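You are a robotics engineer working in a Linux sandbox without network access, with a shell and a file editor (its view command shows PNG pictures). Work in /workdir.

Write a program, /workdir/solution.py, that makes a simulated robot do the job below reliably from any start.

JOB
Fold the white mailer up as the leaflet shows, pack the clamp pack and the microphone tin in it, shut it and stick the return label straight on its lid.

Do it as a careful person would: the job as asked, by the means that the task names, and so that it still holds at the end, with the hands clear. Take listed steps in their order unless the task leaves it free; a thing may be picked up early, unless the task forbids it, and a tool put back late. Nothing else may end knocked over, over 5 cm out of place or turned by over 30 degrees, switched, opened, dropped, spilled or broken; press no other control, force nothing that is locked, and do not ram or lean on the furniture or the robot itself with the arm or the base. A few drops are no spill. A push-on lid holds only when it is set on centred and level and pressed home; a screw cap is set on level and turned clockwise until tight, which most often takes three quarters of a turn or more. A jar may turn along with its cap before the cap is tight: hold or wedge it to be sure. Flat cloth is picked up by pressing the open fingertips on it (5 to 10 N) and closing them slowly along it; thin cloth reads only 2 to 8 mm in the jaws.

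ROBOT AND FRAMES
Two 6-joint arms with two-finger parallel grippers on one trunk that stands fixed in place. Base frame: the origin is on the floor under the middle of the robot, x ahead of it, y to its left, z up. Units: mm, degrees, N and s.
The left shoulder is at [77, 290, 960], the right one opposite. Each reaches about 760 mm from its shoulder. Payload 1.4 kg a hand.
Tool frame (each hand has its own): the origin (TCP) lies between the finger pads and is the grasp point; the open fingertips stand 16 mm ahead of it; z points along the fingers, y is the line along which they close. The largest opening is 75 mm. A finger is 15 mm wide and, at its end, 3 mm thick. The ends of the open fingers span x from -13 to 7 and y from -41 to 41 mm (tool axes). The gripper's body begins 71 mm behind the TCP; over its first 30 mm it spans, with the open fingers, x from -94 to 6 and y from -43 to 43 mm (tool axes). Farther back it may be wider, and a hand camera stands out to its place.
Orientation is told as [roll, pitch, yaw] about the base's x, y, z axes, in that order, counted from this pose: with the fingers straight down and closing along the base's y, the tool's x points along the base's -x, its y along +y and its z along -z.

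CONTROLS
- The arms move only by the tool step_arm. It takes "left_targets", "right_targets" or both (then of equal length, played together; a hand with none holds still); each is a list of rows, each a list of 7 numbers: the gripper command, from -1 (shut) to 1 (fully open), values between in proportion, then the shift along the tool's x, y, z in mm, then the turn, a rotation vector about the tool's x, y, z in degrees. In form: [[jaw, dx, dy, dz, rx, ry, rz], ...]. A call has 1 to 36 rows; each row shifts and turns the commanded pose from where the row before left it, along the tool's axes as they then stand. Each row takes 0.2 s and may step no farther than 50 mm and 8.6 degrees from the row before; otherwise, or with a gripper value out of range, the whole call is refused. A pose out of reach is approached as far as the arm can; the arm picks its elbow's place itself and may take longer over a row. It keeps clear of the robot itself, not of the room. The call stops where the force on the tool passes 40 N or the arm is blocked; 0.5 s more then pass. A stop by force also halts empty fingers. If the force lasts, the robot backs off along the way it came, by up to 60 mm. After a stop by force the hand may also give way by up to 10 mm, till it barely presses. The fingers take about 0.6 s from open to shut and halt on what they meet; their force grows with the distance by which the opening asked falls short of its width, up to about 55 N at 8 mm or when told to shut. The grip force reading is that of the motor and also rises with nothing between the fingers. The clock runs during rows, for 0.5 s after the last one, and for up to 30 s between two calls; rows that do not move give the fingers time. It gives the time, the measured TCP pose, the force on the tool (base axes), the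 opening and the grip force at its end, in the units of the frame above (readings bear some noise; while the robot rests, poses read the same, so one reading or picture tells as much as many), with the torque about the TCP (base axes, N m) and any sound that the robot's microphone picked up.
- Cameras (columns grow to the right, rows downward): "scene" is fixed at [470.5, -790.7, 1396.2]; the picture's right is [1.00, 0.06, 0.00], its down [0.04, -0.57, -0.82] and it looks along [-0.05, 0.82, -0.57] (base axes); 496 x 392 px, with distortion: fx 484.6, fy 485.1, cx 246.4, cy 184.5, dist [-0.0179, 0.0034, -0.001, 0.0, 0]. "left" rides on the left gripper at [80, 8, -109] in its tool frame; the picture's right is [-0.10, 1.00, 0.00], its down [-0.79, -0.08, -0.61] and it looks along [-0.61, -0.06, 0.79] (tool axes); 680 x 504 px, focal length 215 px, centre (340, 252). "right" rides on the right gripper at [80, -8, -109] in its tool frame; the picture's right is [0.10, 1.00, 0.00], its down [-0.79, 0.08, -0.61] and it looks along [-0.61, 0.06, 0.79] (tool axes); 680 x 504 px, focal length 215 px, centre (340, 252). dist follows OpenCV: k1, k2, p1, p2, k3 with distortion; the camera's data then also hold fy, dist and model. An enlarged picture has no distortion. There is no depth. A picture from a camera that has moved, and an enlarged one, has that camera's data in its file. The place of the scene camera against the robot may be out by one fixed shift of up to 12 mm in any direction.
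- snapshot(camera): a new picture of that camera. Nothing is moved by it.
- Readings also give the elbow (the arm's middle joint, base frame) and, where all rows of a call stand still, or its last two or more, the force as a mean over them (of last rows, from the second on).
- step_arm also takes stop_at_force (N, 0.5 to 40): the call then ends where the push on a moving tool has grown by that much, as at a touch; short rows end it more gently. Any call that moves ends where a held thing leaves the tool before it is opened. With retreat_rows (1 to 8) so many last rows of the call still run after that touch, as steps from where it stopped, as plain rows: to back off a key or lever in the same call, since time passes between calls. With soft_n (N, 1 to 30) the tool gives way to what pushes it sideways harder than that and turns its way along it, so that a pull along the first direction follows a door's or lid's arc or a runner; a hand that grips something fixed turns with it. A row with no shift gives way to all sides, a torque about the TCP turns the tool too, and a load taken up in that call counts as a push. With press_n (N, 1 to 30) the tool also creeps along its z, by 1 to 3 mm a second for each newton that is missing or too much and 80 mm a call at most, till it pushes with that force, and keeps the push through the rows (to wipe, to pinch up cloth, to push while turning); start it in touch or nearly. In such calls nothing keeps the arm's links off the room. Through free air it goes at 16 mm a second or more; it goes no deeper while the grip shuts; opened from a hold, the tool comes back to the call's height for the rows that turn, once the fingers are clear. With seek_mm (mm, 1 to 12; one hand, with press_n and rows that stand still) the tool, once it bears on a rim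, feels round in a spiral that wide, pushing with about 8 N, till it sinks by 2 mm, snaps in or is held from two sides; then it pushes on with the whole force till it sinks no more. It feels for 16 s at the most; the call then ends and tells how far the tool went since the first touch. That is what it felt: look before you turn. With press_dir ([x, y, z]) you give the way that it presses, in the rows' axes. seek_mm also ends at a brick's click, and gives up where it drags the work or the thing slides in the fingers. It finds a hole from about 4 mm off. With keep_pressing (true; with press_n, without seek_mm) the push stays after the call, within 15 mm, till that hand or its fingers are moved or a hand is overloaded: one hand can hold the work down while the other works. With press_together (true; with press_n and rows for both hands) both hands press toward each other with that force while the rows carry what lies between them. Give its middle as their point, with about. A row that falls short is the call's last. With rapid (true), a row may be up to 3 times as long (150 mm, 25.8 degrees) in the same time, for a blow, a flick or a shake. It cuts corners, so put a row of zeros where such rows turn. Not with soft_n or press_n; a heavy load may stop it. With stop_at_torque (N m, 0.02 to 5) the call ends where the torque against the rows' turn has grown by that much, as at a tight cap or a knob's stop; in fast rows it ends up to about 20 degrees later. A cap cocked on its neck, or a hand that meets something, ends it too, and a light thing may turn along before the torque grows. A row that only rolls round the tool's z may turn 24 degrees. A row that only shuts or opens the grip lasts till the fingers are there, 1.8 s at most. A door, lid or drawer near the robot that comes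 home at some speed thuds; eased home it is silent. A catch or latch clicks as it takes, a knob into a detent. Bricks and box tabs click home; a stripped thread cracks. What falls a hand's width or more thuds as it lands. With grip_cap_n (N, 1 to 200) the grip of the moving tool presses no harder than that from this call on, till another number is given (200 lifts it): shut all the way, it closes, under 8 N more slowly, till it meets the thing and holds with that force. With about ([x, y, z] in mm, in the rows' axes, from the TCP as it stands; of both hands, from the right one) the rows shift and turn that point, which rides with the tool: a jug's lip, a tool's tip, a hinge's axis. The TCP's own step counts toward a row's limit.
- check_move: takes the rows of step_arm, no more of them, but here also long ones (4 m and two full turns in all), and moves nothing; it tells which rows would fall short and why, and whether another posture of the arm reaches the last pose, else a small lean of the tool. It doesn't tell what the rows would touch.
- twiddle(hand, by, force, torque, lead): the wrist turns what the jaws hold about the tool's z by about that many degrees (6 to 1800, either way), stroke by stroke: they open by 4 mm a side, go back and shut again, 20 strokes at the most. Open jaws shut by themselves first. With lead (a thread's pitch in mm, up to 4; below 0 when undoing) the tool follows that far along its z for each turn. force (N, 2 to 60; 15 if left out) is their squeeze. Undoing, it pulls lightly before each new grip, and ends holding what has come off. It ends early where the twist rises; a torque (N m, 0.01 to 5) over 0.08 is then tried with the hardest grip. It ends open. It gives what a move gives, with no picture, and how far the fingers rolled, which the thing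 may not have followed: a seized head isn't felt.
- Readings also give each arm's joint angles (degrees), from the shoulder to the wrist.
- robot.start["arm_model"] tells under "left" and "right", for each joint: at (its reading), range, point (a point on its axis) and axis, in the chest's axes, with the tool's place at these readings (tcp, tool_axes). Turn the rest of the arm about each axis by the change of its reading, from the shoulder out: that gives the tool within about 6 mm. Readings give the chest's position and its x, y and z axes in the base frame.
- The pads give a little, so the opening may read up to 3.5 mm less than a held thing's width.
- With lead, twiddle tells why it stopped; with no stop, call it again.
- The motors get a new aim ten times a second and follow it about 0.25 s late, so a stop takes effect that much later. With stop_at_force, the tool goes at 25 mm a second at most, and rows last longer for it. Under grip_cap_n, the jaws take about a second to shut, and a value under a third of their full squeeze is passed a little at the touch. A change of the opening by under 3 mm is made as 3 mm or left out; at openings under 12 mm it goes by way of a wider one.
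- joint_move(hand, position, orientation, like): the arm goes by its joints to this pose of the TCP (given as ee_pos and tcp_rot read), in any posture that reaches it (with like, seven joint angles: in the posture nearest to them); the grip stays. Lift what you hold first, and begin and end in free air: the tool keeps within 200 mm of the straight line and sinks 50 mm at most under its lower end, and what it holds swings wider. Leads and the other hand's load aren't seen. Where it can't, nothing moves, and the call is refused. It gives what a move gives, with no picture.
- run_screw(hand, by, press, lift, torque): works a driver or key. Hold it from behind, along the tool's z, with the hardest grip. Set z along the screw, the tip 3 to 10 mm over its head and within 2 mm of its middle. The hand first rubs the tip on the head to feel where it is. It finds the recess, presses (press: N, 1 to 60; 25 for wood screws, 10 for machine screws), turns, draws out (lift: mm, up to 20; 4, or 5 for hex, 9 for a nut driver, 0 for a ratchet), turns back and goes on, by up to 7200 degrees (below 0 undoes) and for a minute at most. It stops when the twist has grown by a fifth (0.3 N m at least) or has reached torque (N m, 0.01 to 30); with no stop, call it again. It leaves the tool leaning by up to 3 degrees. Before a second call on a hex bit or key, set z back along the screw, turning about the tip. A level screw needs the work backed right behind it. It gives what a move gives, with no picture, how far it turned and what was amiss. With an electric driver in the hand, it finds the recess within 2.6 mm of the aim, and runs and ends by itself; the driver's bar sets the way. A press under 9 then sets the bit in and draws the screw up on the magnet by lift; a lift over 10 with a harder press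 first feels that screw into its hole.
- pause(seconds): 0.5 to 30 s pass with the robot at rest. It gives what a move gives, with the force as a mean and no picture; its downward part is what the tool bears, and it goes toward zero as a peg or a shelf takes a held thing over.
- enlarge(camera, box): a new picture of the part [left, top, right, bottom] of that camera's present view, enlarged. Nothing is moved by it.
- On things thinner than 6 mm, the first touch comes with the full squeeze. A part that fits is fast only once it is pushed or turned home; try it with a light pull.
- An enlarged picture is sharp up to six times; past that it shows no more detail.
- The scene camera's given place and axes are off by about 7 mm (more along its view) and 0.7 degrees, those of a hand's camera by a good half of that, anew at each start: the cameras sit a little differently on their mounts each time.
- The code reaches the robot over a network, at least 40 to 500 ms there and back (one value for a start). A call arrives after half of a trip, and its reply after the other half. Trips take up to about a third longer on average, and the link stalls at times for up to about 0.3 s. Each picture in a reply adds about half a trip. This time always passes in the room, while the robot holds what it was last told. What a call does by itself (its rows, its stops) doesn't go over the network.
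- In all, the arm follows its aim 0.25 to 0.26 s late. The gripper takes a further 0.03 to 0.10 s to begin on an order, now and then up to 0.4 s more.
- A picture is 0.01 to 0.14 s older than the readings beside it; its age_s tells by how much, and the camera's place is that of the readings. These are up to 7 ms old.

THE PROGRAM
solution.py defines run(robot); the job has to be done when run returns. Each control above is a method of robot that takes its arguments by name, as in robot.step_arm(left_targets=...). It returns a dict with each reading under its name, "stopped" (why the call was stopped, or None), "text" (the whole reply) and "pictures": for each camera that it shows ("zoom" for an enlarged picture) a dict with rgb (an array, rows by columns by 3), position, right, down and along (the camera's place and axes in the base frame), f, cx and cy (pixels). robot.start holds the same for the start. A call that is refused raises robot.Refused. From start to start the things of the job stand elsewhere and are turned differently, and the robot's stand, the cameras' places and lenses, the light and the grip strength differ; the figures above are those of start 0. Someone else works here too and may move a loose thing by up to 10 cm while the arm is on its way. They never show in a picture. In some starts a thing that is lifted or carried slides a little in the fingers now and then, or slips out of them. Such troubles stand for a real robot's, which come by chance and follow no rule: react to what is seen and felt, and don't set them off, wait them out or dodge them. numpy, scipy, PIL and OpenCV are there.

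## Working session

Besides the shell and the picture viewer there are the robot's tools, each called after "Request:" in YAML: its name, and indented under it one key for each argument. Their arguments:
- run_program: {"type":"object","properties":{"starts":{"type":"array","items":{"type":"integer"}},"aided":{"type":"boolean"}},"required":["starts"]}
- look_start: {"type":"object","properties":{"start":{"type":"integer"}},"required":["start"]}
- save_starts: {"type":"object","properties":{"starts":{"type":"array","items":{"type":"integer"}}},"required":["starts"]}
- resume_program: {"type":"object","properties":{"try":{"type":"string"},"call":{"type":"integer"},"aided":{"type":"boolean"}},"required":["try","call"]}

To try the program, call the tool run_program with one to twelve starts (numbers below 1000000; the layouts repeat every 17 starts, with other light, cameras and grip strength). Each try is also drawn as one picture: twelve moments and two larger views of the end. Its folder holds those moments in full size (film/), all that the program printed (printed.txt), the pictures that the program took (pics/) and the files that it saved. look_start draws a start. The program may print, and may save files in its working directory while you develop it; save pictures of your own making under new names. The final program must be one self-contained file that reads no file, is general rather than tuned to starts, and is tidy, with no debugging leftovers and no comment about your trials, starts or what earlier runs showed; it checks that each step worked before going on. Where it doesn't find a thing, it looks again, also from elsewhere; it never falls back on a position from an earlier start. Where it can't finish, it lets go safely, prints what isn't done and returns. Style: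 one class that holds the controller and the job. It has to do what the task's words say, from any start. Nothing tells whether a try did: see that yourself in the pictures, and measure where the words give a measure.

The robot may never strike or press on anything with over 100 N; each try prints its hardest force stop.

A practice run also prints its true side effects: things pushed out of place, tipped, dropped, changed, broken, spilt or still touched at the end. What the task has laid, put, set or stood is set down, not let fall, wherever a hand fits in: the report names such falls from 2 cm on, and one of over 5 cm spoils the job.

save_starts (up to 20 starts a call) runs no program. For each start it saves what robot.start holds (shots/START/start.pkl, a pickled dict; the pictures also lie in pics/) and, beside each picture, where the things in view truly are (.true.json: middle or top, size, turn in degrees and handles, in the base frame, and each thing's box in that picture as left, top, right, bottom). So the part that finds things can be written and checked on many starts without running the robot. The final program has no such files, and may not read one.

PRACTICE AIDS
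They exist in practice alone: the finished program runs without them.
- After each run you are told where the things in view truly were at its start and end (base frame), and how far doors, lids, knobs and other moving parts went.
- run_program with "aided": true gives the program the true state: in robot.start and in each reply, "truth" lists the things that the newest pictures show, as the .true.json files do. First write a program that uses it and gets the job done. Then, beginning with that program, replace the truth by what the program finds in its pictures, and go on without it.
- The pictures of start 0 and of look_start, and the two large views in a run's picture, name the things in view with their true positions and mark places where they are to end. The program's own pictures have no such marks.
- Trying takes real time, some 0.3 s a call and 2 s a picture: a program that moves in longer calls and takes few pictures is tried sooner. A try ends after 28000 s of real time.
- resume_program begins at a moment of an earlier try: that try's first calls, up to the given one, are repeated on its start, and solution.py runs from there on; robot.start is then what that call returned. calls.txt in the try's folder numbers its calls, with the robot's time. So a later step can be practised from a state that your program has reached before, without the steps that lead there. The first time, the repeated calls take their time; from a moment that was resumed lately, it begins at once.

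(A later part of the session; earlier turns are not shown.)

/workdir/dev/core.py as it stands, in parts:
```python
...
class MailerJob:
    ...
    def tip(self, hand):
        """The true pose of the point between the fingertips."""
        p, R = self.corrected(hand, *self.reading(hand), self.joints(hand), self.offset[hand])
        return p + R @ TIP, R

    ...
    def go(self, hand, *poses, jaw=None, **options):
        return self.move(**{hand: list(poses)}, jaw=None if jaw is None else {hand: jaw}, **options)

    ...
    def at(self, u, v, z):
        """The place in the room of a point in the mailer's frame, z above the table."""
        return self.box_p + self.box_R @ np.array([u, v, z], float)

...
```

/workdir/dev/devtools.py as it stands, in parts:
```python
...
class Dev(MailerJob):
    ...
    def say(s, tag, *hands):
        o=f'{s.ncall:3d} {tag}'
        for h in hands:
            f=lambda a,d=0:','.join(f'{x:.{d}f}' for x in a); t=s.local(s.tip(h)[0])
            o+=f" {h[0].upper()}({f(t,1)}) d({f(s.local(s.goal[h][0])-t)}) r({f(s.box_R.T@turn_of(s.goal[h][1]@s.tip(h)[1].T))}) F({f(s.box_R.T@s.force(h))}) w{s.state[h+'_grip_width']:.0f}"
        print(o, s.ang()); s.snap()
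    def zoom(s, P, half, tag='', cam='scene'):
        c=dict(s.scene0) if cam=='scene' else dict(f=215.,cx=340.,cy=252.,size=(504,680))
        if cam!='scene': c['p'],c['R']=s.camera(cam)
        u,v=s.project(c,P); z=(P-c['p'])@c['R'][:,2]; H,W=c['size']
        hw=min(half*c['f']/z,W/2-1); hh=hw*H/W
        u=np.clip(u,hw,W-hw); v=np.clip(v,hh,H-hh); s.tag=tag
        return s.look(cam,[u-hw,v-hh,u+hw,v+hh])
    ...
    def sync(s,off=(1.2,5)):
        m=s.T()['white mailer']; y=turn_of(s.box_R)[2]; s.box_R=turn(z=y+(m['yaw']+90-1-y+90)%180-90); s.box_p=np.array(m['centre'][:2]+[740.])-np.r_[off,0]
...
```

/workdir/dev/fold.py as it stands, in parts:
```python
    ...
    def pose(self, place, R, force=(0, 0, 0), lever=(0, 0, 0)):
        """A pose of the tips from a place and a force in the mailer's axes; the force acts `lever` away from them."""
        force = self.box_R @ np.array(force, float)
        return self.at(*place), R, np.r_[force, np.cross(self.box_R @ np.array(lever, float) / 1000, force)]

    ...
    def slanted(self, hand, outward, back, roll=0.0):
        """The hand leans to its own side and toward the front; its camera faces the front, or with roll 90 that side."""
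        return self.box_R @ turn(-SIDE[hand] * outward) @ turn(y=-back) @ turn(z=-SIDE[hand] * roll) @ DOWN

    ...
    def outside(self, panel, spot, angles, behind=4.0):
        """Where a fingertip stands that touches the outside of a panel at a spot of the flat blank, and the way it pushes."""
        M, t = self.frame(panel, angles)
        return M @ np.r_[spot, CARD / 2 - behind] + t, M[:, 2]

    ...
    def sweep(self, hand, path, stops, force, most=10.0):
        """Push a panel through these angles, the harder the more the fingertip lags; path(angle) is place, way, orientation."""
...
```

```bash
cd /workdir; cat dev/fold_q.py | sed -n '/def fold_ear/,$p'; cat dev/devtools.py; cat mk.py; cat show.py; ls runs/053*; ls runs/053*/film runs/053*/pics
```

```text
    def fold_ear(self, hand, end, top=162):
        side, panel = SIDE[hand], '%s %s ear' % (hand, end)
        start = self.angle.get(panel, 0)

        def ear(angle, behind=5.0):
            if end == 'front':
                R = self.slanted(hand, *[np.interp(angle, [-40, 0, 60, 110, 160], a) for a in (
                    [12, 25, 36, 36, 32], [18, 14, 8, -5, -18], [95, 85, 35, 0, 0])])
            else:
                R = self.slanted(hand, 52 - angle / 12, 5 + angle / 6, angle / 4)
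            return *self.outside(panel, (76 if end == 'back' else -71, side * 116), {**self.angle, panel: angle}, behind), R

        p, _, R = ear(start, 16)
        away = -self.box_R.T @ R[:, 2]
        self.go(hand, self.pose(p + 75 * away, R), self.pose(p, R), jaw=0)
        self.sweep(hand, ear, [start, 10, 60, 120, top], 1.5, 4)
        p, way, R = ear(top)
        self.go(hand, self.pose(p, R), self.pose(p - 12 * way, R), self.pose(p - 15 * way + [0, 0, 70], R))
        self.say('rest', hand)

    def nudge_front(self, hand):
        """Push the front wall upright again."""
        R = self.slanted(hand, 35, 8, 85)

        def wall(angle, behind=4.0):
            return *self.outside('front', (-94, SIDE[hand] * 45), {'front': angle}, behind), R

        p = wall(self.angle['front'], 16)[0]
        self.go(hand, self.pose(p + [-5, 20, 70], R), self.pose(p, R), jaw=0)
        self.sweep(hand, wall, [self.angle['front'], 93], 3, 5)
        p = wall(76, 12)[0]
        self.go(hand, self.pose(p, R), self.pose(p + [0, 10, 70], R))

    def hold_back(self, hand):
        """Take the back wall by its ear, swing it upright and press the mailer down with it."""
        panel, start = hand + ' back ear', self.angle['back']

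        def ear(angle, force=(0, 0, 0), rise=0.0):
            place = self.outside(panel, (70, SIDE[hand] * 111), {'back': angle, panel: 87}, 0)[0]
            R = self.slanted(hand, 0, angle - 51 + rise / 5)
            return self.pose(place - rise * self.box_R.T @ R[:, 2], R, force)

        self.go(hand, ear(start, rise=70), ear(start, rise=34), jaw=30, rest=1)
        self.settle(hand, *ear(start, rise=34)[:2], within=2)
        self.go(hand, ear(start), step=15, rest=1)
        self.go(hand, jaw=0, rest=2)
        self.say('gripped', hand)
        self.go(hand, *[ear(a, (0, 0, -np.interp(a, [start, 93], [2, 3]))) for a in np.linspace(start, 93, 7)[1:]], rest=1)
        self.say('upright', hand)
        self.box_p = np.r_[415, self.box_p[1:]]
        self.go(hand, ear(93, (1, 0, -3)), step=10, rest=1)
        self.say('moved', hand)

    def tip_up(self, hand, angle, press):
        """Roll the mailer, which this hand holds by a side, about that side's lower edge."""
        p, R, _ = self.goal[hand]
        pivot, M = self.at(0, SIDE[hand] * 83, 0), self.box_R @ turn(-SIDE[hand] * angle) @ self.box_R.T
        pose = pivot + M @ (p - pivot), M @ R
        self.go(hand, (*pose, -4 * UP), (*pose, -press * UP), rest=1)

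    def roll_side(self, hand, holder):
        side = SIDE[hand]

        def fingers(v, z, tilt, jaw, force=(0, 0), finger=1):
            """One fingertip (1: the inner, -1: the outer) stands at v and z."""
            out = turn(-side * tilt) @ [0, side, 0]
            place = np.array([-20, side * v, z]) + finger * out * jaw / 2
            return *self.pose(place, self.slanted(hand, tilt, 22), (0, side * force[0], force[1])), jaw

        def flap(outer, roll, tilt, jaw, force, inward=0.0):
            p, way = self.outside(hand + ' inner', (0, side * 186), {hand + ' outer': outer, hand + ' top': roll}, 3)
            return fingers(side * p[1], p[2], tilt, jaw, force * way[1:] * [side, 1] - [inward, 0])

        def pivot(tilt, jaw, force):
            return fingers(85, 25, tilt, jaw, force, -1)

        self.tip_up(holder, 13, 7); self.sync()
        self.go(hand, fingers(235, 90, 50, 0), fingers(222, 30, 50, 0), fingers(182, 24, 50, 0), step=20)
        self.say('under', hand, holder)
        self.tip_up(holder, -13, 12); self.sync()
        self.say('down', hand, holder)
        self.go(hand, fingers(162, 34, 50, 0, (-0.5, 1)), fingers(132, 62, 50, 0, (-1, 1)), fingers(104, 90, 52, 0, (-1, 1)),
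                flap(88, 20, 55, 10, 1.5), step=15)
        self.say('a', hand)
        self.go(hand, flap(90, 35, 58, 60, 2.5), flap(90, 42, 60, OPEN, 3), pivot(60, OPEN, (-4, -2)), pivot(60, OPEN, (-6, -2)), step=10, rest=1)
        self.say('b', hand)
        self.go(hand, pivot(45, 70, (-5, -3)), pivot(30, 58, (-4, -3)), swing=5, rest=1)
        self.say('c', hand)
        self.go(hand, pivot(15, 42, (-4, -3)), pivot(5, 28, (-4, -3)), swing=4, rest=1)
        self.say('d', hand)
        self.go(hand, pivot(2, 18, (-4, -4)), rest=2)
        self.say('e %.0fN' % self.state[hand + '_grasp_force'], hand)
        self.go(hand, pivot(0, 6, (-3, -4)), rest=3)
        self.say('f %.0fN' % self.state[hand + '_grasp_force'], hand)

import pickle, base64
np.set_printoptions(precision=1, suppress=True, linewidth=200)
SHORT={'front wall':'F','back wall':'B','lid':'lid','tuck flap':'flap','left front ear':'LFe','right front ear':'RFe','left back ear':'LBe','right back ear':'RBe','left outer wall':'Lo','right outer wall':'Ro','left wall top':'Lt','right wall top':'Rt','left inner wall':'Li','right inner wall':'Ri','left lid wing':'Lw','right lid wing':'Rw'}
HIST=[]; SNAP={}
class Dev(MailerJob):
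    def __init__(s, robot):
        s.log=[]; s.ncall=0; s.tag=''
        class W:
            def __getattr__(w, n):
                a=getattr(robot,n)
                if n in ('start','Refused'): return a
                def f(**k):
                    s.ncall+=1; r=a(**k)
                    if 'truth' in r: s.truth=r['truth']
                    for line in r['text'].split('\n'):
                        if any(x in line for x in ('sound','heard','click','stopped','reach','thud')): print('   !',s.ncall,line[:200])
                    return r
                return f
        st=dict(robot.start)
        if 'arm_model' not in st or 'left' not in st.get('pictures',{}) or st['time']>0:
            s.robot=W(); s.state=st; s.truth=st.get('truth'); return
        super().__init__(W()); s.truth=st.get('truth')
    def on_look(s, camera, picture, reply):
        s.log.append(dict(tag=s.tag,call=s.ncall,cam=camera,pic=picture,truth=reply.get('truth'),box=(s.box_p,s.box_R),tips={h:s.tip(h) for h in HANDS},jaw={h:s.state[h+'_grip_width'] for h in HANDS},q={h:s.joints(h) for h in HANDS},ang=dict(getattr(s,'angle',{}))))
    def move(s,*a,**k):
        ok=k.pop('ok',False); r=super().move(*a,**k)
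        s.snap()
        HIST.append(dict(call=s.ncall,r=r,cmd=dict(s.command),goal=dict(s.goal),state={k:v for k,v in s.state.items() if k not in ('pictures','truth')}))
        if r and not ok and not (k.get('stop_at_force') or k.get('stop_at_torque')): s.say('ABORT',*HANDS); raise RuntimeError(r)
        return r
    def T(s): return {t['name'].replace('white mailer ',''):t for t in s.truth or []}
    def ang(s):
        T=s.T(); o=' '.join(f"{v}={T[k]['now']:.0f}" for k,v in SHORT.items() if k in T and abs(T[k]['now'])>0.6)
        if 'white mailer' in T: m=T['white mailer']; c=s.local(np.array(m['centre'])); o+=f" |box {c[0]:.0f},{c[1]:.0f},{c[2]:.0f} y{(m['yaw']+90-turn_of(s.box_R)[2]+90)%180-90:.0f} t{m['tilt']}"
        return o
    def say(s, tag, *hands):
        o=f'{s.ncall:3d} {tag}'
        for h in hands:
            f=lambda a,d=0:','.join(f'{x:.{d}f}' for x in a); t=s.local(s.tip(h)[0])
            o+=f" {h[0].upper()}({f(t,1)}) d({f(s.local(s.goal[h][0])-t)}) r({f(s.box_R.T@turn_of(s.goal[h][1]@s.tip(h)[1].T))}) F({f(s.box_R.T@s.force(h))}) w{s.state[h+'_grip_width']:.0f}"
        print(o, s.ang()); s.snap()
    def zoom(s, P, half, tag='', cam='scene'):
        c=dict(s.scene0) if cam=='scene' else dict(f=215.,cx=340.,cy=252.,size=(504,680))
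        if cam!='scene': c['p'],c['R']=s.camera(cam)
        u,v=s.project(c,P); z=(P-c['p'])@c['R'][:,2]; H,W=c['size']
        hw=min(half*c['f']/z,W/2-1); hh=hw*H/W
        u=np.clip(u,hw,W-hw); v=np.clip(v,hh,H-hh); s.tag=tag
        return s.look(cam,[u-hw,v-hh,u+hw,v+hh])
    def box_from_truth(s):
        m=s.T()['white mailer']; s.box_p=np.array(m['centre'][:2]+[740.]); s.box_R=turn(z=m['yaw']+90)
        if not hasattr(s,'scene0'):
            c=dict(s.state['pictures']['scene']); c['p'],c['R']=s.given_camera(c); c['size']=c.pop('rgb').shape[:2]; s.scene0=c
    def P(s,pos,R,F=(0,0,0),off=(0,0,0)):
        F=s.box_R@np.array(F,float); return s.at(*pos),R,np.r_[F,np.cross(s.box_R@np.array(off,float)/1000,F)]
    def rot(s,R,u=0,v=0,z=0): return s.box_R@turn(u,v,z)@s.box_R.T@R
    def sync(s,off=(1.2,5)):
        m=s.T()['white mailer']; y=turn_of(s.box_R)[2]; s.box_R=turn(z=y+(m['yaw']+90-1-y+90)%180-90); s.box_p=np.array(m['centre'][:2]+[740.])-np.r_[off,0]
    def sync_angles(s):
        if not hasattr(s,'angle'): s.angle={}
        for k,v in s.T().items():
            if 'now' in v: s.angle[k.replace(' wall top',' top').replace(' wall','').replace('tuck ','').replace('lid wing','wing')]=v['now']
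    def snap(s):
        d={k:v for k,v in s.__dict__.items() if k not in ('robot','log','state','truth')}
        d['state']={k:v for k,v in s.state.items() if k not in ('pictures','truth','arm_model')}
        SNAP[s.ncall]=pickle.dumps(d)
    def mark(s, name):
        d={k:v for k,v in s.__dict__.items() if k not in ('robot','log','state','truth')}
        d['state']={k:v for k,v in s.state.items() if k not in ('pictures','truth')}
        pickle.dump(d,open(f'mark_{name}.pkl','wb')); print('MARK',name,'call',s.ncall)
    def restore(s):
        s.__dict__.update(pickle.loads(base64.b64decode(MARK))); s.log=[]
        if not hasattr(s,'goal'): s.goal={h:s.full(s.tip(h)) for h in HANDS}
def run(robot):
    s=Dev(robot)
    try:
        if MARK: s.restore()
        experiment(s)
    except Exception as e:
        import traceback; print('ERR',e,[f'{f.name}:{f.lineno}' for f in traceback.extract_tb(e.__traceback__)][1:])
    finally:
        pickle.dump(s.log,open('log.pkl','wb')); pickle.dump(SNAP,open('snap.pkl','wb')); pickle.dump((HIST,s.arm),open('hist.pkl','wb'))
def sd(a): return np.sin(np.radians(a))
def cd(a): return np.cos(np.radians(a))
A=lambda *a: np.array(a,float)
import sys,base64,glob,pickle
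# mk.py exp.py [mark.pkl | run:call]
src=open('/workdir/dev/core.py').read()+open('/workdir/dev/fold.py').read()+open('/workdir/dev/devtools.py').read()
mark=b''
if len(sys.argv)>2:
    a=sys.argv[2]
    if ':' in a:
        r,c=a.split(':'); d=sorted(glob.glob('/workdir/runs/'+r+'*'))[-1]; S=pickle.load(open(d+'/snap.pkl','rb')); mark=S[int(c)]
    else: mark=open(a,'rb').read()
src+=f'\nMARK={base64.b64encode(mark).decode()!r}\n'+open(sys.argv[1]).read()
compile(src,'solution.py','exec'); open('/workdir/solution.py','w').write(src)
import sys,glob,pickle,cv2,numpy as np
# show.py [run] [idx list|tag] : montage of logged pictures
d=sorted(glob.glob('/workdir/runs/*'))[-1] if len(sys.argv)<2 or sys.argv[1]=='-' else sorted(glob.glob('/workdir/runs/'+sys.argv[1]+'*'))[-1]
L=pickle.load(open(d+'/log.pkl','rb'))
sel=list(range(len(L)))
if len(sys.argv)>2:
    a=sys.argv[2]
    sel=eval('sel['+a+']') if ':' in a else [int(x) for x in a.split(',')] if a.replace(',','').replace('-','').isdigit() else [i for i in sel if any(L[i]['tag'].startswith(t) for t in a.split(','))]
n=len(sel); cols=int(sys.argv[3]) if len(sys.argv)>3 else (3 if n<=9 else 4 if n<=16 else 5); w=min(600,1600//cols); h=int(w*0.76)
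ims=[]
for i in sel:
    im=cv2.resize(L[i]['pic']['rgb'][...,::-1],(w,h),interpolation=cv2.INTER_AREA); im=(255*(im/255.)**0.8).astype(np.uint8)
    cv2.putText(im,f"{i} c{L[i]['call']} {L[i]['cam'][0]} {L[i]['tag']}",(5,18),0,0.55,(0,255,0),2); ims.append(im)
while len(ims)%cols and n>cols: ims.append(np.zeros_like(ims[0]))
cv2.imwrite('/workdir/tmp/a.jpg',np.vstack([np.hstack(ims[k:k+cols]) for k in range(0,len(ims),cols)])); print(d,len(L))
calls.txt
film
film.png
hist.pkl
log.pkl
pics
printed.txt
snap.pkl
solution.py
runs/053_start0/film:
00_129s.png
01_137s.png
02_145s.png
03_145s.png
04_155s.png
05_165s.png
06_177s.png
07_188s.png
08_201s.png
09_201s.png
10_212s.png
11_212s.png

runs/053_start0/pics:
137_zoom.json
137_zoom.png
```

```bash
cd /workdir; python3 -c "
import cv2,glob,numpy as np
f=sorted(glob.glob('runs/053_start0/film/*.png'))
ims=[cv2.imread(x) for x in f]; print([i.shape for i in ims])
sel=[4,5,6,7,8,10]
o=[cv2.resize(ims[i],(640,int(640*ims[i].shape[0]/ims[i].shape[1]))) for i in sel]
cv2.imwrite('tmp/a.jpg',np.vstack([np.hstack(o[:3]),np.hstack(o[3:])]))
"; cat runs/053_start0/printed.txt | tail -30; tail -40 runs/053_start0/calls.txt | cut -c1-150
```

```text
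[(400, 640, 3), (400, 640, 3), (400, 640, 3), (400, 640, 3), (400, 640, 3), (400, 640, 3), (400, 640, 3), (400, 640, 3), (400, 640, 3), (400, 640, 3), (400, 640, 3), (400, 640, 3)]
 73 astride L(162.9,82.9,38.0) d(2,1,4) r(0,-1,0) F(5,1,-1) w50 F=62 Ro=3 Rt=9 Ri=2 |box 6,-1,32 y1 t13
 74 pinched L(162.0,78.8,54.5) d(3,5,-2) r(2,-1,-0) F(-2,-1,-0) w2 F=62 B=-3 lid=2 Ro=3 Rt=7 Ri=3 Lw=25 |box 4,0,31 y2 t13
 77 down L(161.1,82.7,18.9) d(4,4,-4) r(1,-0,0) F(-2,1,1) w2 F=68 Ro=2 Rt=1 Lw=39 |box 2,5,5 y1 t2
 81 lifted L(73.5,88.2,107.1) d(-4,-1,7) r(-1,-0,-1) F(6,-3,-6) w2 R(-0.3,1.0,2.1) d(8,-1,1) r(-0,-2,-1) F(-1,-1,21) w0 F=68 B=72 lid=-9 RBe=1 Ro=1 Lw=41 |box -1,7,1 y4 t0
 84 rest L(121.6,132.5,90.0) d(-2,-0,5) r(-0,-0,-0) F(1,-0,-2) w30 F=68 B=31 RBe=1 Ro=1 Rt=1 Lw=22 |box -1,7,1 y3 t0
 86 sweep 65 1.8N lag -0 L(100.2,67.7,92.2) d(3,-2,5) r(0,-1,0) F(4,1,-2) w0 F=68 B=63 lid=4 RBe=1 Lw=24 |box 1,5,1 y1 t0
 87 sweep 100 1.8N lag 6 L(45.6,67.8,103.9) d(-7,-2,6) r(-1,1,-1) F(7,1,-2) w0 F=68 B=94 lid=2 flap=-3 RBe=1 Lw=22 |box 1,5,1 y1 t0
 88 sweep 100 2.8N lag 4 L(43.9,67.4,103.7) d(-5,-1,6) r(-1,1,-1) F(7,1,-2) w0 F=68 B=96 flap=-4 RBe=1 Lw=22 |box 1,5,1 y1 t0
 90 rest L(139.2,64.6,70.8) d(-1,1,-4) r(-0,1,-0) F(-4,-1,1) w0 F=68 B=49 lid=1 flap=-1 RBe=1 Lw=22 Rw=1 |box 1,5,1 y1 t0
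 94 sweep 80 1.2N lag -2 L(73.7,66.4,102.9) d(3,-0,5) r(0,-1,0) F(5,0,-3) w0 B=78 lid=2 flap=-1 RBe=1 Ro=1 Lw=22 |box 0,4,4 y1 t1
 95 sweep 110 0.9N lag 1 L(21.7,67.1,102.8) d(-2,-1,3) r(0,0,-0) F(5,1,-2) w0 B=106 lid=4 flap=-1 RBe=1 Lw=22 |box 0,4,2 y1 t0
 96 sweep 134 1.0N lag 2 L(-17.5,65.3,84.4) d(-2,1,-1) r(0,0,-0) F(3,0,2) w0 lid=4 Lw=22 Rw=1 |box 0,4,2 y1 t0
 98 let go L(-20.5,66.4,80.3) d(1,-0,3) r(-1,-0,-0) F(1,1,1) w0 F=68 B=132 lid=4 flap=-1 Lw=22 Rw=1 |box 0,4,2 y2 t0
   ! 100 heard: thud, thud
100 pressed L(-21.0,66.5,79.5) d(1,-0,4) r(-1,-0,-0) F(1,1,0) w0 R(-8.9,-28.4,1.8) d(31,18,25) r(5,-6,-1) F(3,1,6) w0  |box -142,25,-617 y4 t99
102 flat R(-11.3,-28.9,-0.0) d(29,19,21) r(5,-6,-1) F(7,2,15) w0  |box -101,36,-689 y2 t74
103 flat R(-13.6,-30.4,-1.5) d(32,20,23) r(5,-6,-1) F(9,4,17) w0  |box -101,36,-689 y2 t74
104 flat R(-13.6,-30.4,-1.5) d(32,20,23) r(5,-6,-1) F(8,3,17) w0  |box -101,36,-689 y2 t74
105 rest R(69.5,-10.5,43.4) d(1,0,-3) r(0,0,0) F(-8,-2,1) w0  |box -101,36,-689 y2 t74
67 127.4 s step_arm
68 128.8 s step_arm
69 130.1 s step_arm
70 131.8 s step_arm
71 133.2 s step_arm
72 136.8 s step_arm
73 138.3 s step_arm
74 140.4 s step_arm
75 142.3 s step_arm
76 143.5 s step_arm
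77 145.0 s step_arm
78 147.5 s step_arm
79 148.6 s step_arm
80 151.2 s step_arm
81 155.1 s step_arm
82 157.6 s step_arm
83 158.9 s step_arm
84 159.9 s step_arm
85 162.4 s step_arm
86 165.1 s step_arm
87 167.2 s step_arm
88 168.2 s step_arm
89 171.1 s step_arm
90 173.4 s step_arm
91 177.5 s step_arm
92 178.5 s step_arm
93 181.4 s step_arm
94 183.9 s step_arm
95 185.9 s step_arm
96 188.0 s step_arm
97 188.9 s step_arm
98 191.6 s step_arm
99 194.1 s step_arm
100 195.9 s step_arm
101 197.6 s step_arm
102 200.9 s step_arm
103 203.7 s step_arm
104 206.6 s step_arm
105 211.9 s step_arm
106 212.1 s enlarge
```

View /workdir/tmp/a.jpg

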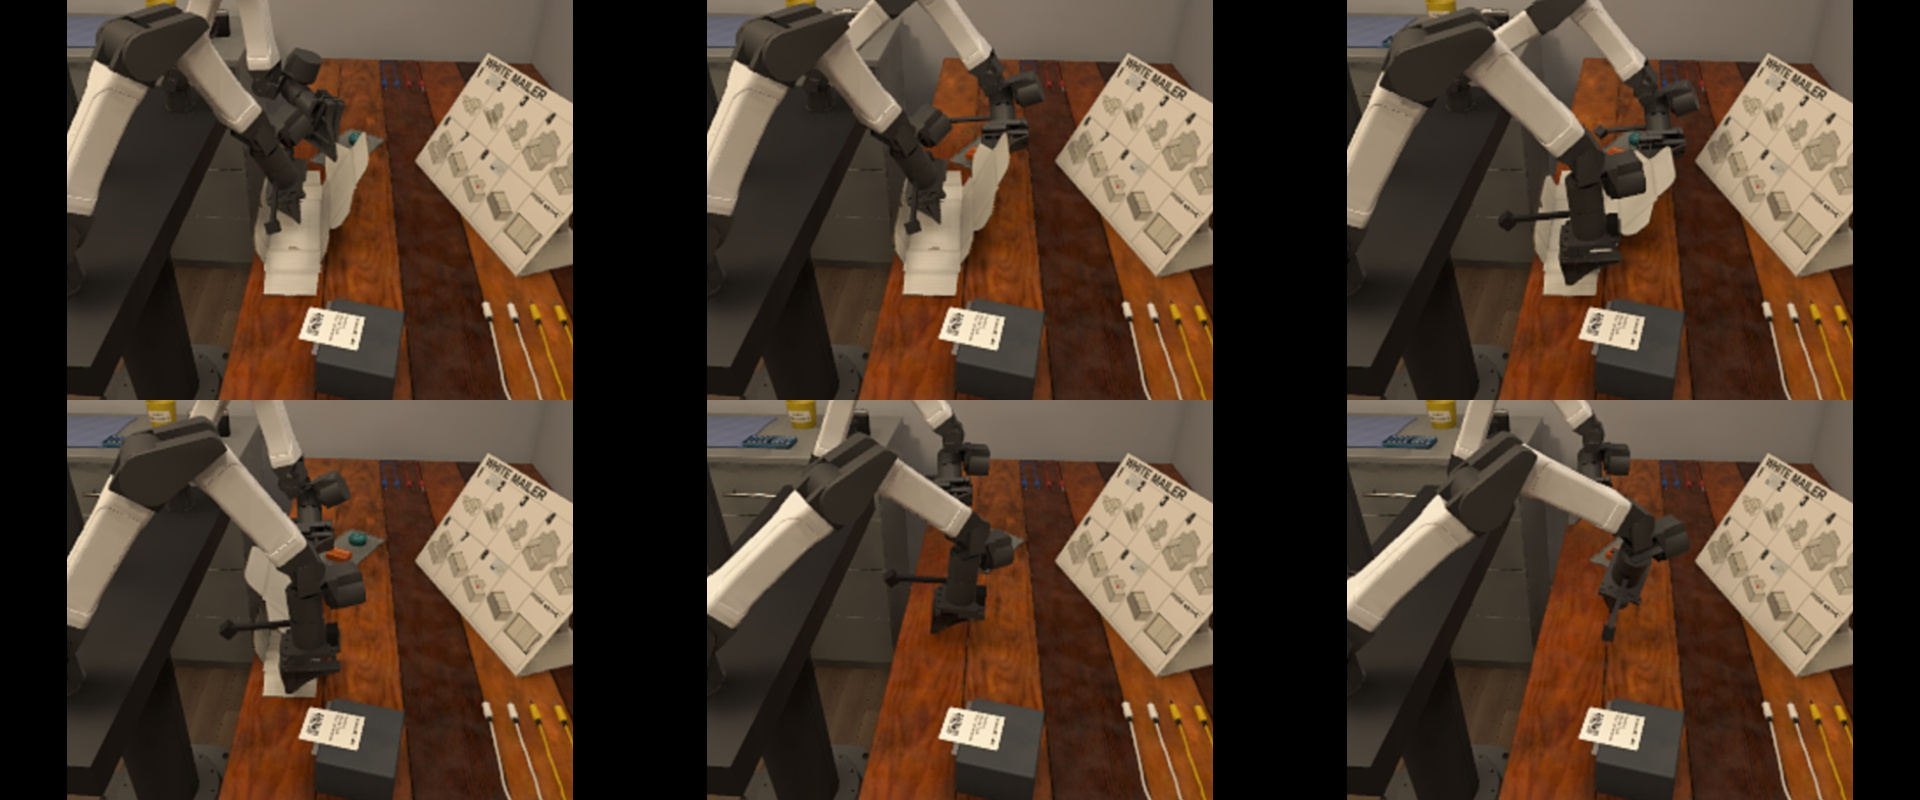

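View /workdir/start0/pics/000_scene.png

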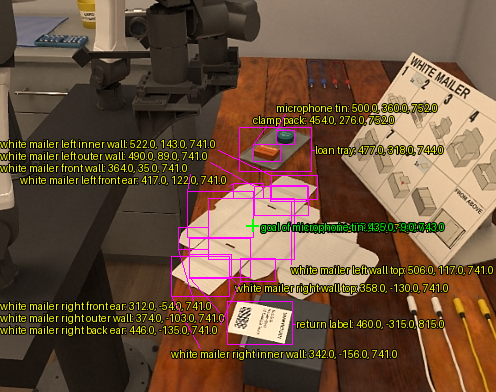

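```bash
cd /workdir; tail -22 runs/040*/printed.txt | cut -c1-220; sed -n '/^def experiment/,$p' runs/040*/solution.py; cat dev/plan.py | head -120; cat dry.py
```

```text
164 under L(-21.1,181.5,18.0) d(1,1,6) r(0,-0,0) F(3,2,-2) w0 R(16.0,-86.2,27.2) d(-8,-1,-8) r(1,3,-0) F(0,4,9) w2 B=93 RFe=1 RBe=86 Ro=3 Lt=1 Rt=7 Li=14 Ri=15 Rw=4 |box -0,5,24 y1 t11
165 down L(-1.7,184.3,18.4) d(1,1,6) r(0,-0,0) F(2,2,-1) w0 R(14.7,-80.7,20.7) d(-1,-0,-2) r(-1,-0,-0) F(-0,-1,10) w2 F=79 B=90 RFe=1 RBe=90 Lo=5 Ro=1 Lt=2 Rt=1 Li=18 Ri=15 Rw=4 |box 0,5,3 y1 t1
166 a L(-21.6,77.4,94.3) d(2,-1,4) r(-0,-1,-0) F(3,2,-3) w10 LFe=87 RFe=1 LBe=89 RBe=94 Lo=82 Ro=1 Lt=6 Rt=1 Li=23 Rw=4 |box -4,2,3 y5 t1
167 b L(-26.9,56.9,61.6) d(7,9,-4) r(1,-1,2) F(-3,2,3) w75 LFe=90 RFe=1 LBe=90 RBe=96 Lo=90 Ro=1 Lt=14 Rt=1 Li=37 Rw=4 |box -8,-2,2 y7 t1
168 c L(-16.1,50.5,50.0) d(-4,9,-10) r(4,1,1) F(-1,5,4) w58 B=90 LFe=91 RFe=1 LBe=90 RBe=95 Lo=90 Ro=1 Lt=43 Rt=1 Li=47 Lw=-1 |box -6,-4,2 y6 t0
169 d L(-11.6,66.3,34.5) d(-8,5,-8) r(5,1,-5) F(-1,7,4) w28 B=90 LFe=89 RFe=1 LBe=89 RBe=92 Lo=89 Ro=1 Lt=58 Rt=1 Li=99 Rw=4 |box 1,-3,3 y2 t1
170 e 12N L(-5.7,63.2,36.3) d(-14,13,-11) r(7,2,-6) F(-1,8,5) w20 B=89 LFe=89 RFe=1 LBe=89 RBe=91 Lo=89 Ro=2 Lt=56 Rt=1 Li=106 Rw=4 |box 3,-4,4 y-1 t2
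171 f 28N L(-4.4,67.1,32.5) d(-16,15,-7) r(3,3,-1) F(-0,1,1) w11 F=76 B=89 LFe=90 RFe=1 LBe=90 RBe=90 Lo=90 Ro=1 Lt=56 Rt=1 Li=120 |box 4,-5,2 y-1 t1
def experiment(s):
    s.angle={'back':92,'front':79}; s.sync_angles(); s.sync()

    s.roll_side('left','right'); s.zoom(s.at(0,70,40),110,'f'); s.zoom(s.at(0,78,20),90,'f','right')
# offline design toolkit: exec(open('dev/plan.py').read())
import pickle,numpy as np,cv2
exec(open('/workdir/dev/core.py').read())
np.set_printoptions(precision=1,suppress=True,linewidth=200)
A=lambda *a: np.array(a,float)
def sd(a): return np.sin(np.radians(a))
def cd(a): return np.cos(np.radians(a))
def mirror(poly): return poly+[(u,-v) for u,v in poly[::-1]]
PAN={'base':(None,(0,0),(0,0),mirror([(51.4,83.3),(-51.4,83.3)])),
 'F':('base',(-51.4,0),(-1,0),mirror([(-51.4,80.8),(-109,80.8)])),
 'B':('base',(51.4,0),(1,0),mirror([(108.6,80.8),(51.4,80.8)])),
 'lid':('B',(108.6,0),(1,0),mirror([(208.5,73.1),(108.6,73.1)])),
 'flap':('lid',(208.5,0),(1,0),mirror([(260.3,46),(254,61.2),(239,67.6),(208.5,67.6)]))}
for n,g in (('L',1),('R',-1)):
    f=lambda poly:[(u,g*v) for u,v in poly][::g]
    PAN[n+'Fe']=('F',(0,80*g),(0,g),f([(-55,80),(-55,124),(-59.2,127.7),(-91.3,127.6),(-105.6,102.7),(-107,80)]))
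    PAN[n+'Be']=('B',(0,80*g),(0,g),f([(107,80),(105.6,102.7),(91.3,127.6),(59.2,127.7),(55,124),(55,80)]))
    PAN[n+'o']=('base',(0,83.3*g),(0,g),f([(53.3,83.3),(53.3,140.3),(-53.3,140.3),(-53.3,83.3)]))
    PAN[n+'t']=(n+'o',(0,140.3*g),(0,g),f([(49.1,140.3),(49.1,147.1),(-49.1,147.1),(-49.1,140.3)]))
    PAN[n+'i']=(n+'t',(0,147.1*g),(0,g),f([(49,147.1),(45.9,202.5),(-45.9,202.5),(-49,147.1)]))
    PAN[n+'w']=('lid',(0,71.7*g),(0,g),f([(203,71.7),(185.5,120.4),(154.2,120.4),(130.8,104.6),(116,87.3),(110,71.7)]))
def frames(ang):
    out={}
    for n,(par,piv,o,poly) in PAN.items():
        if par is None: out[n]=(np.eye(3),np.zeros(3)); continue
        M=turn(*(ang.get(n,0)*np.cross(A(*o,0),A(0,0,1)))); c=A(*piv,1.5); R,t=out[par]
        out[n]=(R@M,t+R@(c-M@c))
    return out
def on(ang,n,u,v,z=1.5):
    R,t=frames(ang)[n]; return R@A(u,v,z)+t
PTS={}
for n,(par,piv,o,poly) in PAN.items():
    P=np.array(poly,np.float32); e=[a+(b-a)*k for a,b in zip(P,np.roll(P,-1,0)) for k in np.arange(0,1,4/max(4,np.linalg.norm(b-a)))]
    g=[(u,v) for u in np.arange(P[:,0].min(),P[:,0].max(),6) for v in np.arange(P[:,1].min(),P[:,1].max(),6) if cv2.pointPolygonTest(P,(float(u),float(v)),False)>0]
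    X=np.array(e+g); PTS[n]=np.c_[X,np.full(len(X),1.5)]
def seg(X,a,b):
    a=np.array(a,float); d=np.array(b,float)-a; t=np.clip((X-a)@d/(d@d+1e-9),0,1); return np.linalg.norm(X-a-t[:,None]*d,axis=1)
def boxd(q): q=np.array(q); return np.linalg.norm(np.maximum(q,0),axis=0)+np.minimum(q.max(0),0)
def finger_sdf(X,jaw):
    x,y,d=X[:,0],np.abs(X[:,1])-jaw/2,16-X[:,2]
    return boxd([np.maximum(-d,d-72),np.maximum(x-7,(-4-d*0.98-x)*0.714),np.maximum(-y,(y-2.5-0.24*d)*0.97)])
def caps(s,h,p,R,q):
    W=lambda *x:p+R@(A(*x)-TIP); g=SIDE[h]
    c=[(W(-44,0,-90),W(-44,0,-160),30),(W(-16,0,-122),W(70,8*g,-122),12),(W(80,8*g-10,-114),W(80,8*g+10,-114),20)]
    if q is not None:
        _,_,P,ax=s.chain(h,q); m=W(-44,0,-166)
        c+=[(m,P[3],34),(m,m+(P[4]-m)*1.9,32),(P[3]-ax[3]*20,P[3]+ax[3]*20,36),(P[3],P[2],40),(P[2],P[1],45)]
    return c
def hand_sdf(s,h,p,R,jaw,q,Xw,skip=0):
    X=(Xw-p)@R+TIP; f=finger_sdf(X,jaw)
    b=boxd([np.abs(X[:,0]+44)-50,np.abs(X[:,1])-max(45,jaw/2+24),np.abs(X[:,2]+69)-16])
    for a,e,r in caps(s,h,p,R,q): b=np.minimum(b,seg(Xw,a,e)-r)
    return f,b,X
def hand_pts(s,h,p,R,jaw,q):
    P=[(x,g*(jaw/2+t*(2.5+0.24*d)),16-d) for d in (0,12,25,40,55,70) for x in np.linspace(7,-4-d*0.98,2+d//20) for g in (1,-1) for t in (0,1)]
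    w=max(45,jaw/2+24); P+=[(x,y,z) for x in (-94,-69,-44,-19,6) for y in (-w,-w/2,0,w/2,w) for z in (-53,-85)]
    dep=16-np.array(P)[:,2]; P=(np.array(P)-TIP)@R.T+p; r=np.zeros(len(P))
    for a,e,rr in caps(s,h,p,R,q):
        n=2+int(np.linalg.norm(e-a)/30); P=np.r_[P,np.linspace(a,e,n)]; r=np.r_[r,[rr]*n]; dep=np.r_[dep,[99]*n]
    return P,r,dep
class Rb: start=pickle.load(open('/workdir/shots/0/start.pkl','rb'))
s=MailerJob(Rb); s.box_p=A(365,0,740); s.box_R=np.eye(3)
def ik(h,p,R,q=None):
    if q is None:
        best=None
        for roll in (0,-70,70):
            q0=s.arm[h]['at'].copy(); q0[1]=60;q0[2]=70;q0[3]=30; q0[5]=roll; r=s.solve(h,p-R@TIP,R,q0)
            if best is None or r[1]<best[1]-0.01: best=r
            if best[1]<0.1: break
        return best
    return s.solve(h,p-R@TIP,R,q)
def card(ang,pose=None):
    Fr=frames(ang); X={n:PTS[n]@R.T+t for n,(R,t) in Fr.items()}
    if pose: X={n:x@pose[0].T+pose[1] for n,x in X.items()}
    return {n:x@s.box_R.T+s.box_p for n,x in X.items()}
def check(h,pl,R,jaw,ang,touch=(),other=None,q=None,near=14,pose=None,X=None):
    """pl in box frame; returns dict of clearances"""
    p=s.at(*pl); q,miss=ik(h,p,R,q); o={'miss':miss,'joint':s.margin(h,q) if miss<1 else -miss,'q':q}
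    X=X or card(ang,pose); names=np.concatenate([[n]*len(x) for n,x in X.items()]); Xw=np.concatenate(list(X.values()))
    f,b,L=hand_sdf(s,h,p,R,jaw,q,Xw)
    t=np.isin(names,list(touch)); f=np.where(t,99,f)
    d=np.minimum(f,b)-1.5; k=d.argmin(); o['card']=d[k]; o['who']=names[k]+('f' if f[k]<b[k] else 'b')
    P,r,dep=hand_pts(s,h,p,R,jaw,q); m=dep>near
    o['table']=(P[m,2]-r[m]-743).min()
    o['board']=(boxd([P[:,0]-165,np.abs(P[:,2]-875)-15,np.abs(P[:,1])-420])-r)[:-16].min()
    if other:
        h2,pl2,R2,j2,q2=other; f,b,_=hand_sdf(s,h2,s.at(*pl2),R2,j2,q2,P); o['arm']=(np.minimum(f,b)-r).min()
    return o
def fmt(o): return ' '.join(f'{k}={v:.0f}' if k!='who' else f'({v})' for k,v in o.items() if k not in('q','miss'))
def ori(az,lean,roll):
    """body leans toward azimuth az (box frame, 0=+u back, 90=left, 180=robot); roll 0: camera on top, 180: underneath"""
    return s.box_R@turn(z=az)@turn(y=lean)@turn(z=roll)@DOWN
def draw(items,ang,views=((180,30),(90,0),(180,0),(180,89)),size=380,half=220,centre=(0,0,70),pose=None):
    ims=[]
    for az,el in views:
        e=s.box_R@A(cd(az)*cd(el),sd(az)*cd(el),sd(el)); rt=unit(np.cross(A(0,0,1),e)); up=np.cross(e,rt); c=s.at(*centre); polys=[]
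        pr=lambda X:np.c_[size/2+(X-c)@rt*size/2/half,size/2-(X-c)@up*size/2/half]
        for n,(R,t) in frames(ang).items():
            X=np.c_[PAN[n][3],np.full(len(PAN[n][3]),1.5)]@R.T+t
            if pose: X=X@pose[0].T+pose[1]
            X=X@s.box_R.T+s.box_p; polys.append((X,(190,220,230)))
        for h,pl,R,jaw,q in items:
            p=s.at(*pl); col=(200,120,60) if h=='left' else (60,60,200); W=lambda P:(np.array(P,float)-TIP)@R.T+p
            for g in (1,-1): polys.append((W([(x,g*(jaw/2+t*(2.5+.24*d)),16-d) for d in (0,70) for x in (7,-4-.98*d) for t in (0,1)]),col))
            w=max(45,jaw/2+24); polys.append((W([(x,y,z) for x in (-94,6) for y in (-w,w) for z in (-53,-85)]),col))
            for a,b,r in caps(s,h,p,R,q):
                k=np.array([rt*cd(t)+up*sd(t) for t in range(0,360,30)])*r; polys.append((np.r_[a+k,b+k],col))
        im=np.full((size,size,3),255,np.uint8)
        cv2.polylines(im,[pr(np.array([A(165,y,z) if x else A(100,y,z) for x,y,z in ((1,-400,860),(1,400,860),(1,400,890),(0,400,890),(0,-400,890),(1,-400,890))])).astype(np.int32)],True,(0,150,0))
        for X,col in sorted(polys,key=lambda a:(a[0]@e).mean()):
            H=cv2.convexHull(pr(X).astype(np.int32)); o=im.copy(); cv2.fillConvexPoly(o,H,col); im=cv2.addWeighted(o,.55,im,.45,0); cv2.polylines(im,[H],True,(0,0,0),1,cv2.LINE_AA)
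        ims.append(im)
    return np.hstack(ims)
def opt(fun,lo,hi,n=150,it=250,seed=0):
    rng=np.random.default_rng(seed); lo=A(*lo); hi=A(*hi); X=lo+(hi-lo)*rng.random((n,len(lo))); Y=[fun(x) for x in X]; out=[]
    for k in np.argsort(Y)[::-1][:2]:
        x,y=X[k],Y[k]
        for i in range(it//2):
            z=np.clip(x+(hi-lo)*rng.normal(size=len(lo))*0.12*(1-i/(it//2))**1.5,lo,hi); w=fun(z)
            if w>y: x,y=z,w
# dry.py exp.py [x y yaw] : run an experiment on a perfect fake robot, report clearances per call
import sys,types
exec(open('/workdir/dev/plan.py').read())
src=''.join(open('/workdir/dev/'+f).read() for f in ('core.py','fold.py','devtools.py'))+'\nMARK=""\n'+open(sys.argv[1]).read()
G={}; exec(src,G)
LONG={v:k for k,v in G['SHORT'].items()}
def short(a): return {n:a.get(LONG[n].replace(' wall top',' top').replace(' wall','').replace('tuck ','').replace('lid wing','wing'),0) for n in LONG}
class Dry(G['MailerJob']):
    lim=float(sys.argv[5]) if len(sys.argv)>5 else 14
    def __init__(d):
        d.q={}; d.robot=None; d.ncall=0; d.shots=[]
        super().__init__(Rb); d.state=dict(d.state); d.angle={}; d.box_p=A(*(sys.argv[2:4] or (365,0)),740); d.box_R=turn(z=float(sys.argv[4]) if len(sys.argv)>4 else 0)
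        s.box_p,s.box_R=d.box_p,d.box_R
        for h in HANDS: d.go(h,d.park(h))
    def joints(d,h): return d.q[h] if h in d.q else super().joints(h)
    def tip(d,h): return d.goal[h][:2] if hasattr(d,'goal') else super().tip(h)
    def move(d,left=None,right=None,jaw=None,step=30.,swing=7.,rest=0,**o):
        import traceback; where=' '.join(f'{f.name}' for f in traceback.extract_stack()[1:-1] if f.name not in('go','experiment'))+f':{[f.lineno for f in traceback.extract_stack() if f.name not in ("go","move")][-1]}'
        d.ncall+=1; d.jaw.update(jaw or {}); paths={h:p for h,p in zip(HANDS,(left,right)) if p}; T={h:d.track(h,p,step,swing) for h,p in paths.items()}
        for h in T:
            if T[h] is None: print('UNREACHABLE',h,where,[k for k in range(len(paths[h])) if d.track(h,paths[h][:k+1],step,swing) is None][0]); T[h]=[]
        s.box_p,s.box_R=d.box_p,d.box_R
        if not hasattr(d,'cur'): d.cur={h:(*d.tip(h),75) for h in HANDS}
        w={}
        for k in range(max([len(t) for t in T.values()]+[0])):
            for h in T:
                if T[h]:
                    p,R,j=T[h][min(k,len(T[h])-1)]; d.q[h]=d.solve(h,p,R,d.joints(h))[0]; d.cur[h]=(p+R@TIP,R,j)
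            for h in T:
                o_=[x for x in HANDS if x!=h][0]; P,r,dep=hand_pts(s,h,*d.cur[h],d.joints(h)); f,b,_=hand_sdf(s,o_,*d.cur[o_],d.joints(o_),P)
                for n,v in (('arm',(np.minimum(f,b)-r).min()),('board',(boxd([P[:,0]-165,np.abs(P[:,2]-875)-15,np.abs(P[:,1])-420])-r)[:-16].min()),('joint',d.margin(h,d.joints(h))+6)): w[h[0]+n]=min(w.get(h[0]+n,999),v)
        X=card(short(d.angle)); names=np.concatenate([[n]*len(x) for n,x in X.items()]); Xw=np.concatenate(list(X.values()))
        for h in paths:
            d.goal[h]=d.full(paths[h][-1]); d.jaw[h]=d.cur[h][2]; d.cur[h]=(*d.goal[h][:2],d.jaw[h]); q=d.solve(h,d.goal[h][0]-d.goal[h][1]@TIP,d.goal[h][1],d.joints(h))[0]
            f,b,_=hand_sdf(s,h,*d.cur[h],q,Xw); w[h[0]+'body:'+names[b.argmin()]]=b.min()
            P,r,dep=hand_pts(s,h,*d.cur[h],q); w[h[0]+'table']=(P[dep>30,2]-r[dep>30]).min()-735
        for h in HANDS: d.state[h+'_grip_width']=50
        bad={k:v for k,v in w.items() if v<d.lim}
        if bad: print(d.ncall,where,' '.join(f'{k}={v:.0f}' for k,v in bad.items()))
    def say(d,*a): pass
    def sync(d,*a): pass
    def sync_angles(d,*a): pass
    def zoom(d,*a,**k): d.shots.append(draw([(h,d.local(d.cur[h][0]),*d.cur[h][1:],d.joints(h)) for h in HANDS],short(d.angle),views=((180,10),(-90,0)),size=380,centre=(0,0,90)))
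d=Dry(); G['experiment'](d); print('calls',d.ncall)
if d.shots:
    S=d.shots[-6:]; S+=[S[0]*0]*(len(S)%2); cv2.imwrite('/workdir/tmp/a.png',np.vstack([np.hstack(S[k:k+2]) for k in range(0,len(S),2)]))
```

```bash
cd /workdir
cat > dev/e31.py <<'E'
def experiment(s):
    s.angle={'back':90,'front':78,'left outer':90,'left top':57,'left inner':122,'left front ear':90,'left back ear':90,'right back ear':88}
    s.sync()
    if not hasattr(s,'on_look'): pass
    pl=s.tip('left')[0]; RL=s.tip('left')[1]
    s.go('left',(pl,RL,(0,0,-5)),jaw=0,rest=2)
    s.say('firm','left'); s.sync()
    p,R=s.tip('right')
    s.go('right',(p,R),jaw=30,rest=2)
    s.go('right',(p-70*R[:,2],R),rest=1)
    s.say('released','left','right'); s.sync()
    R=s.slanted('right',35,8,85)
    def wall(angle,behind=4.): return *s.outside('front',(-94,-30),{'front':angle},behind),R
    p=wall(76,18)[0]
    s.go('right',s.pose((-20,-150,110),R),s.pose(p+[-5,-20,60],R),s.pose(p,R),jaw=0)
    s.sweep('right',wall,[76,95],4,12)
    p=wall(76,12)[0]
    s.go('right',s.pose(p,R),s.pose(p+[0,-10,70],R))
    s.say('front','left'); s.sync()
    s.zoom(s.at(0,78,30),90,'f','right')
E
python3 mk.py dev/e31.py 040:171
```

```text
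(no output)
```

Request:
resume_program:
  try: "040_start0"
  call: 171
  aided: true

```text
start 0: the program ran to its end; ended at 375 s after 7 calls; force stops 0; side effects: ml box left side is still touched; ml box left inner is still touched; ml box left dust is still touched; picture: runs/054_start0/film.png
truly, at the start (base frame, mm): white mailer middle [432.0, -7.0, 741.0], turned -121.0 degrees; clamp pack middle [454.0, 276.0, 752.0], turned -25.0 degrees; white mailer inside top [435.0, -9.0, 743.0], turned -121.0 degrees; microphone tin middle [500.0, 360.0, 752.0], turned -29.0 degrees; return label middle [460.0, -315.0, 815.0], turned -101.0 degrees; white mailer left front ear middle [417.0, 122.0, 741.0], turned to -0.0 degrees (shut 90.0, open 0.0); white mailer front wall middle [364.0, 35.0, 741.0], turned to 0.0 degrees (shut 90.0, open 0.0); white mailer right front ear middle [312.0, -54.0, 741.0], turned to -0.0 degrees (shut 90.0, open 0.0); white mailer right wall top middle [358.0, -130.0, 741.0], turned to -0.0 degrees (shut 90.0, open 0.0); white mailer right inner wall middle [342.0, -156.0, 741.0], turned to -0.0 degrees (shut 90.0, open 0.0); white mailer left outer wall middle [490.0, 89.0, 741.0], turned to -0.0 degrees (shut 90.0, open 0.0); white mailer right outer wall middle [374.0, -103.0, 741.0], turned to -0.0 degrees (shut 90.0, open 0.0); white mailer left wall top middle [506.0, 117.0, 741.0], turned to -0.0 degrees (shut 90.0, open 0.0); white mailer left inner wall middle [522.0, 143.0, 741.0], turned to -0.0 degrees (shut 90.0, open 0.0); white mailer right back ear middle [446.0, -135.0, 741.0], turned to 0.0 degrees (shut 90.0, open 0.0); loan tray middle [477.0, 318.0, 744.0], turned -29.0 degrees
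truly, at the end (base frame, mm): white mailer middle [433.0, 12.0, 745.0], turned -99.0 degrees; clamp pack middle [454.0, 276.0, 752.0], turned -25.0 degrees; white mailer inside top [437.0, 11.0, 746.0], turned -99.0 degrees; microphone tin middle [500.0, 360.0, 752.0], turned -29.0 degrees; return label middle [460.0, -315.0, 815.0], turned -101.0 degrees; white mailer left inner wall middle [445.0, 89.0, 775.0], turned to 121.7 degrees (shut 90.0, open 0.0); white mailer left wall top middle [446.0, 93.0, 801.0], turned to 57.7 degrees (shut 90.0, open 0.0); white mailer left outer wall middle [446.0, 95.0, 770.0], turned to 90.5 degrees (shut 90.0, open 0.0); white mailer left front ear middle [412.0, 97.0, 773.0], turned to 89.9 degrees (shut 90.0, open 0.0); white mailer left back ear middle [475.0, 87.0, 769.0], turned to 89.9 degrees (shut 90.0, open 0.0); white mailer front wall middle [377.0, 22.0, 772.0], turned to 78.6 degrees (shut 90.0, open 0.0); white mailer left lid wing middle [502.0, 85.0, 853.0], turned to 71.9 degrees (shut 90.0, open 0.0); white mailer right front ear middle [362.0, -79.0, 775.0], turned to 0.7 degrees (shut 90.0, open 0.0); white mailer back wall middle [485.0, 5.0, 774.0], turned to 88.4 degrees (shut 90.0, open 0.0); white mailer lid middle [507.0, 4.0, 847.0], turned to -23.5 degrees (shut 90.0, open 0.0); white mailer right back ear middle [450.0, -75.0, 776.0], turned to 77.6 degrees (shut 90.0, open 0.0)
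truly, parts that move: white mailer left front ear turns from 90 (shut) to 0 (open) degrees: -0 at the start, -0 to 90 on the way, 89.9 at the end; white mailer front wall turns from 90 (shut) to 0 (open) degrees: 0 at the start, 0 to 78.6 on the way, 78.6 at the end; white mailer right front ear turns from 90 (shut) to 0 (open) degrees: -0 at the start, -0 to 0.7 on the way, 0.7 at the end; white mailer right wall top turns from 90 (shut) to 0 (open) degrees: -0 at the start, -0 to 1.2 on the way, 0.8 at the end; white mailer right inner wall turns from 90 (shut) to 0 (open) degrees: -0 at the start, -0 to 14.7 on the way, 14.7 at the end; white mailer left outer wall turns from 90 (shut) to 0 (open) degrees: -0 at the start, -0 to 90.5 on the way, 90.5 at the end; white mailer right outer wall turns from 90 (shut) to 0 (open) degrees: -0 at the start, -0 to 1 on the way, 0.7 at the end; white mailer left wall top turns from 90 (shut) to 0 (open) degrees: -0 at the start, -0 to 57.7 on the way, 57.7 at the end
172 firm L(-12.9,78.1,31.0) d(2,-1,2) r(-1,0,0) F(0,-0,3) w9 F=76 B=89 LFe=90 RFe=1 RBe=90 Lo=90 Ro=1 Lt=55 Rt=1 Li=122 Lw=66 Rw=4 |box -1,5,1 y2 t0
174 released L(-10.4,79.7,31.0) d(1,-2,2) r(-1,0,0) F(-1,0,4) w8 R(-29.0,-78.0,72.0) d(-2,-2,3) r(-0,-0,-0) F(2,2,-1) w30 F=77 B=89 LFe=90 RFe=1 RBe=78 Lo=90 Ro=1 Lt=57 Rt=1 Li=122 Lw=71 |box 0,4,4 y1 t1
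176 sweep 95 4.0N lag -2 R(-49.1,-30.0,45.4) d(-3,-0,-1) r(-0,1,0) F(-5,-2,1) w0 F=78 B=88 lid=-24 LFe=90 RFe=1 RBe=78 Lo=90 Ro=1 Lt=58 Li=122 Lw=72 |box 15,10,7 y5 t3
177 front L(-7.6,82.3,31.3) d(-2,-4,1) r(-1,1,-1) F(3,-0,3) w8 F=78 B=88 lid=-24 LFe=90 RFe=1 RBe=78 Lo=90 Ro=1 Lt=58 Li=122 Lw=72 |box 7,9,5 y4 t2
```

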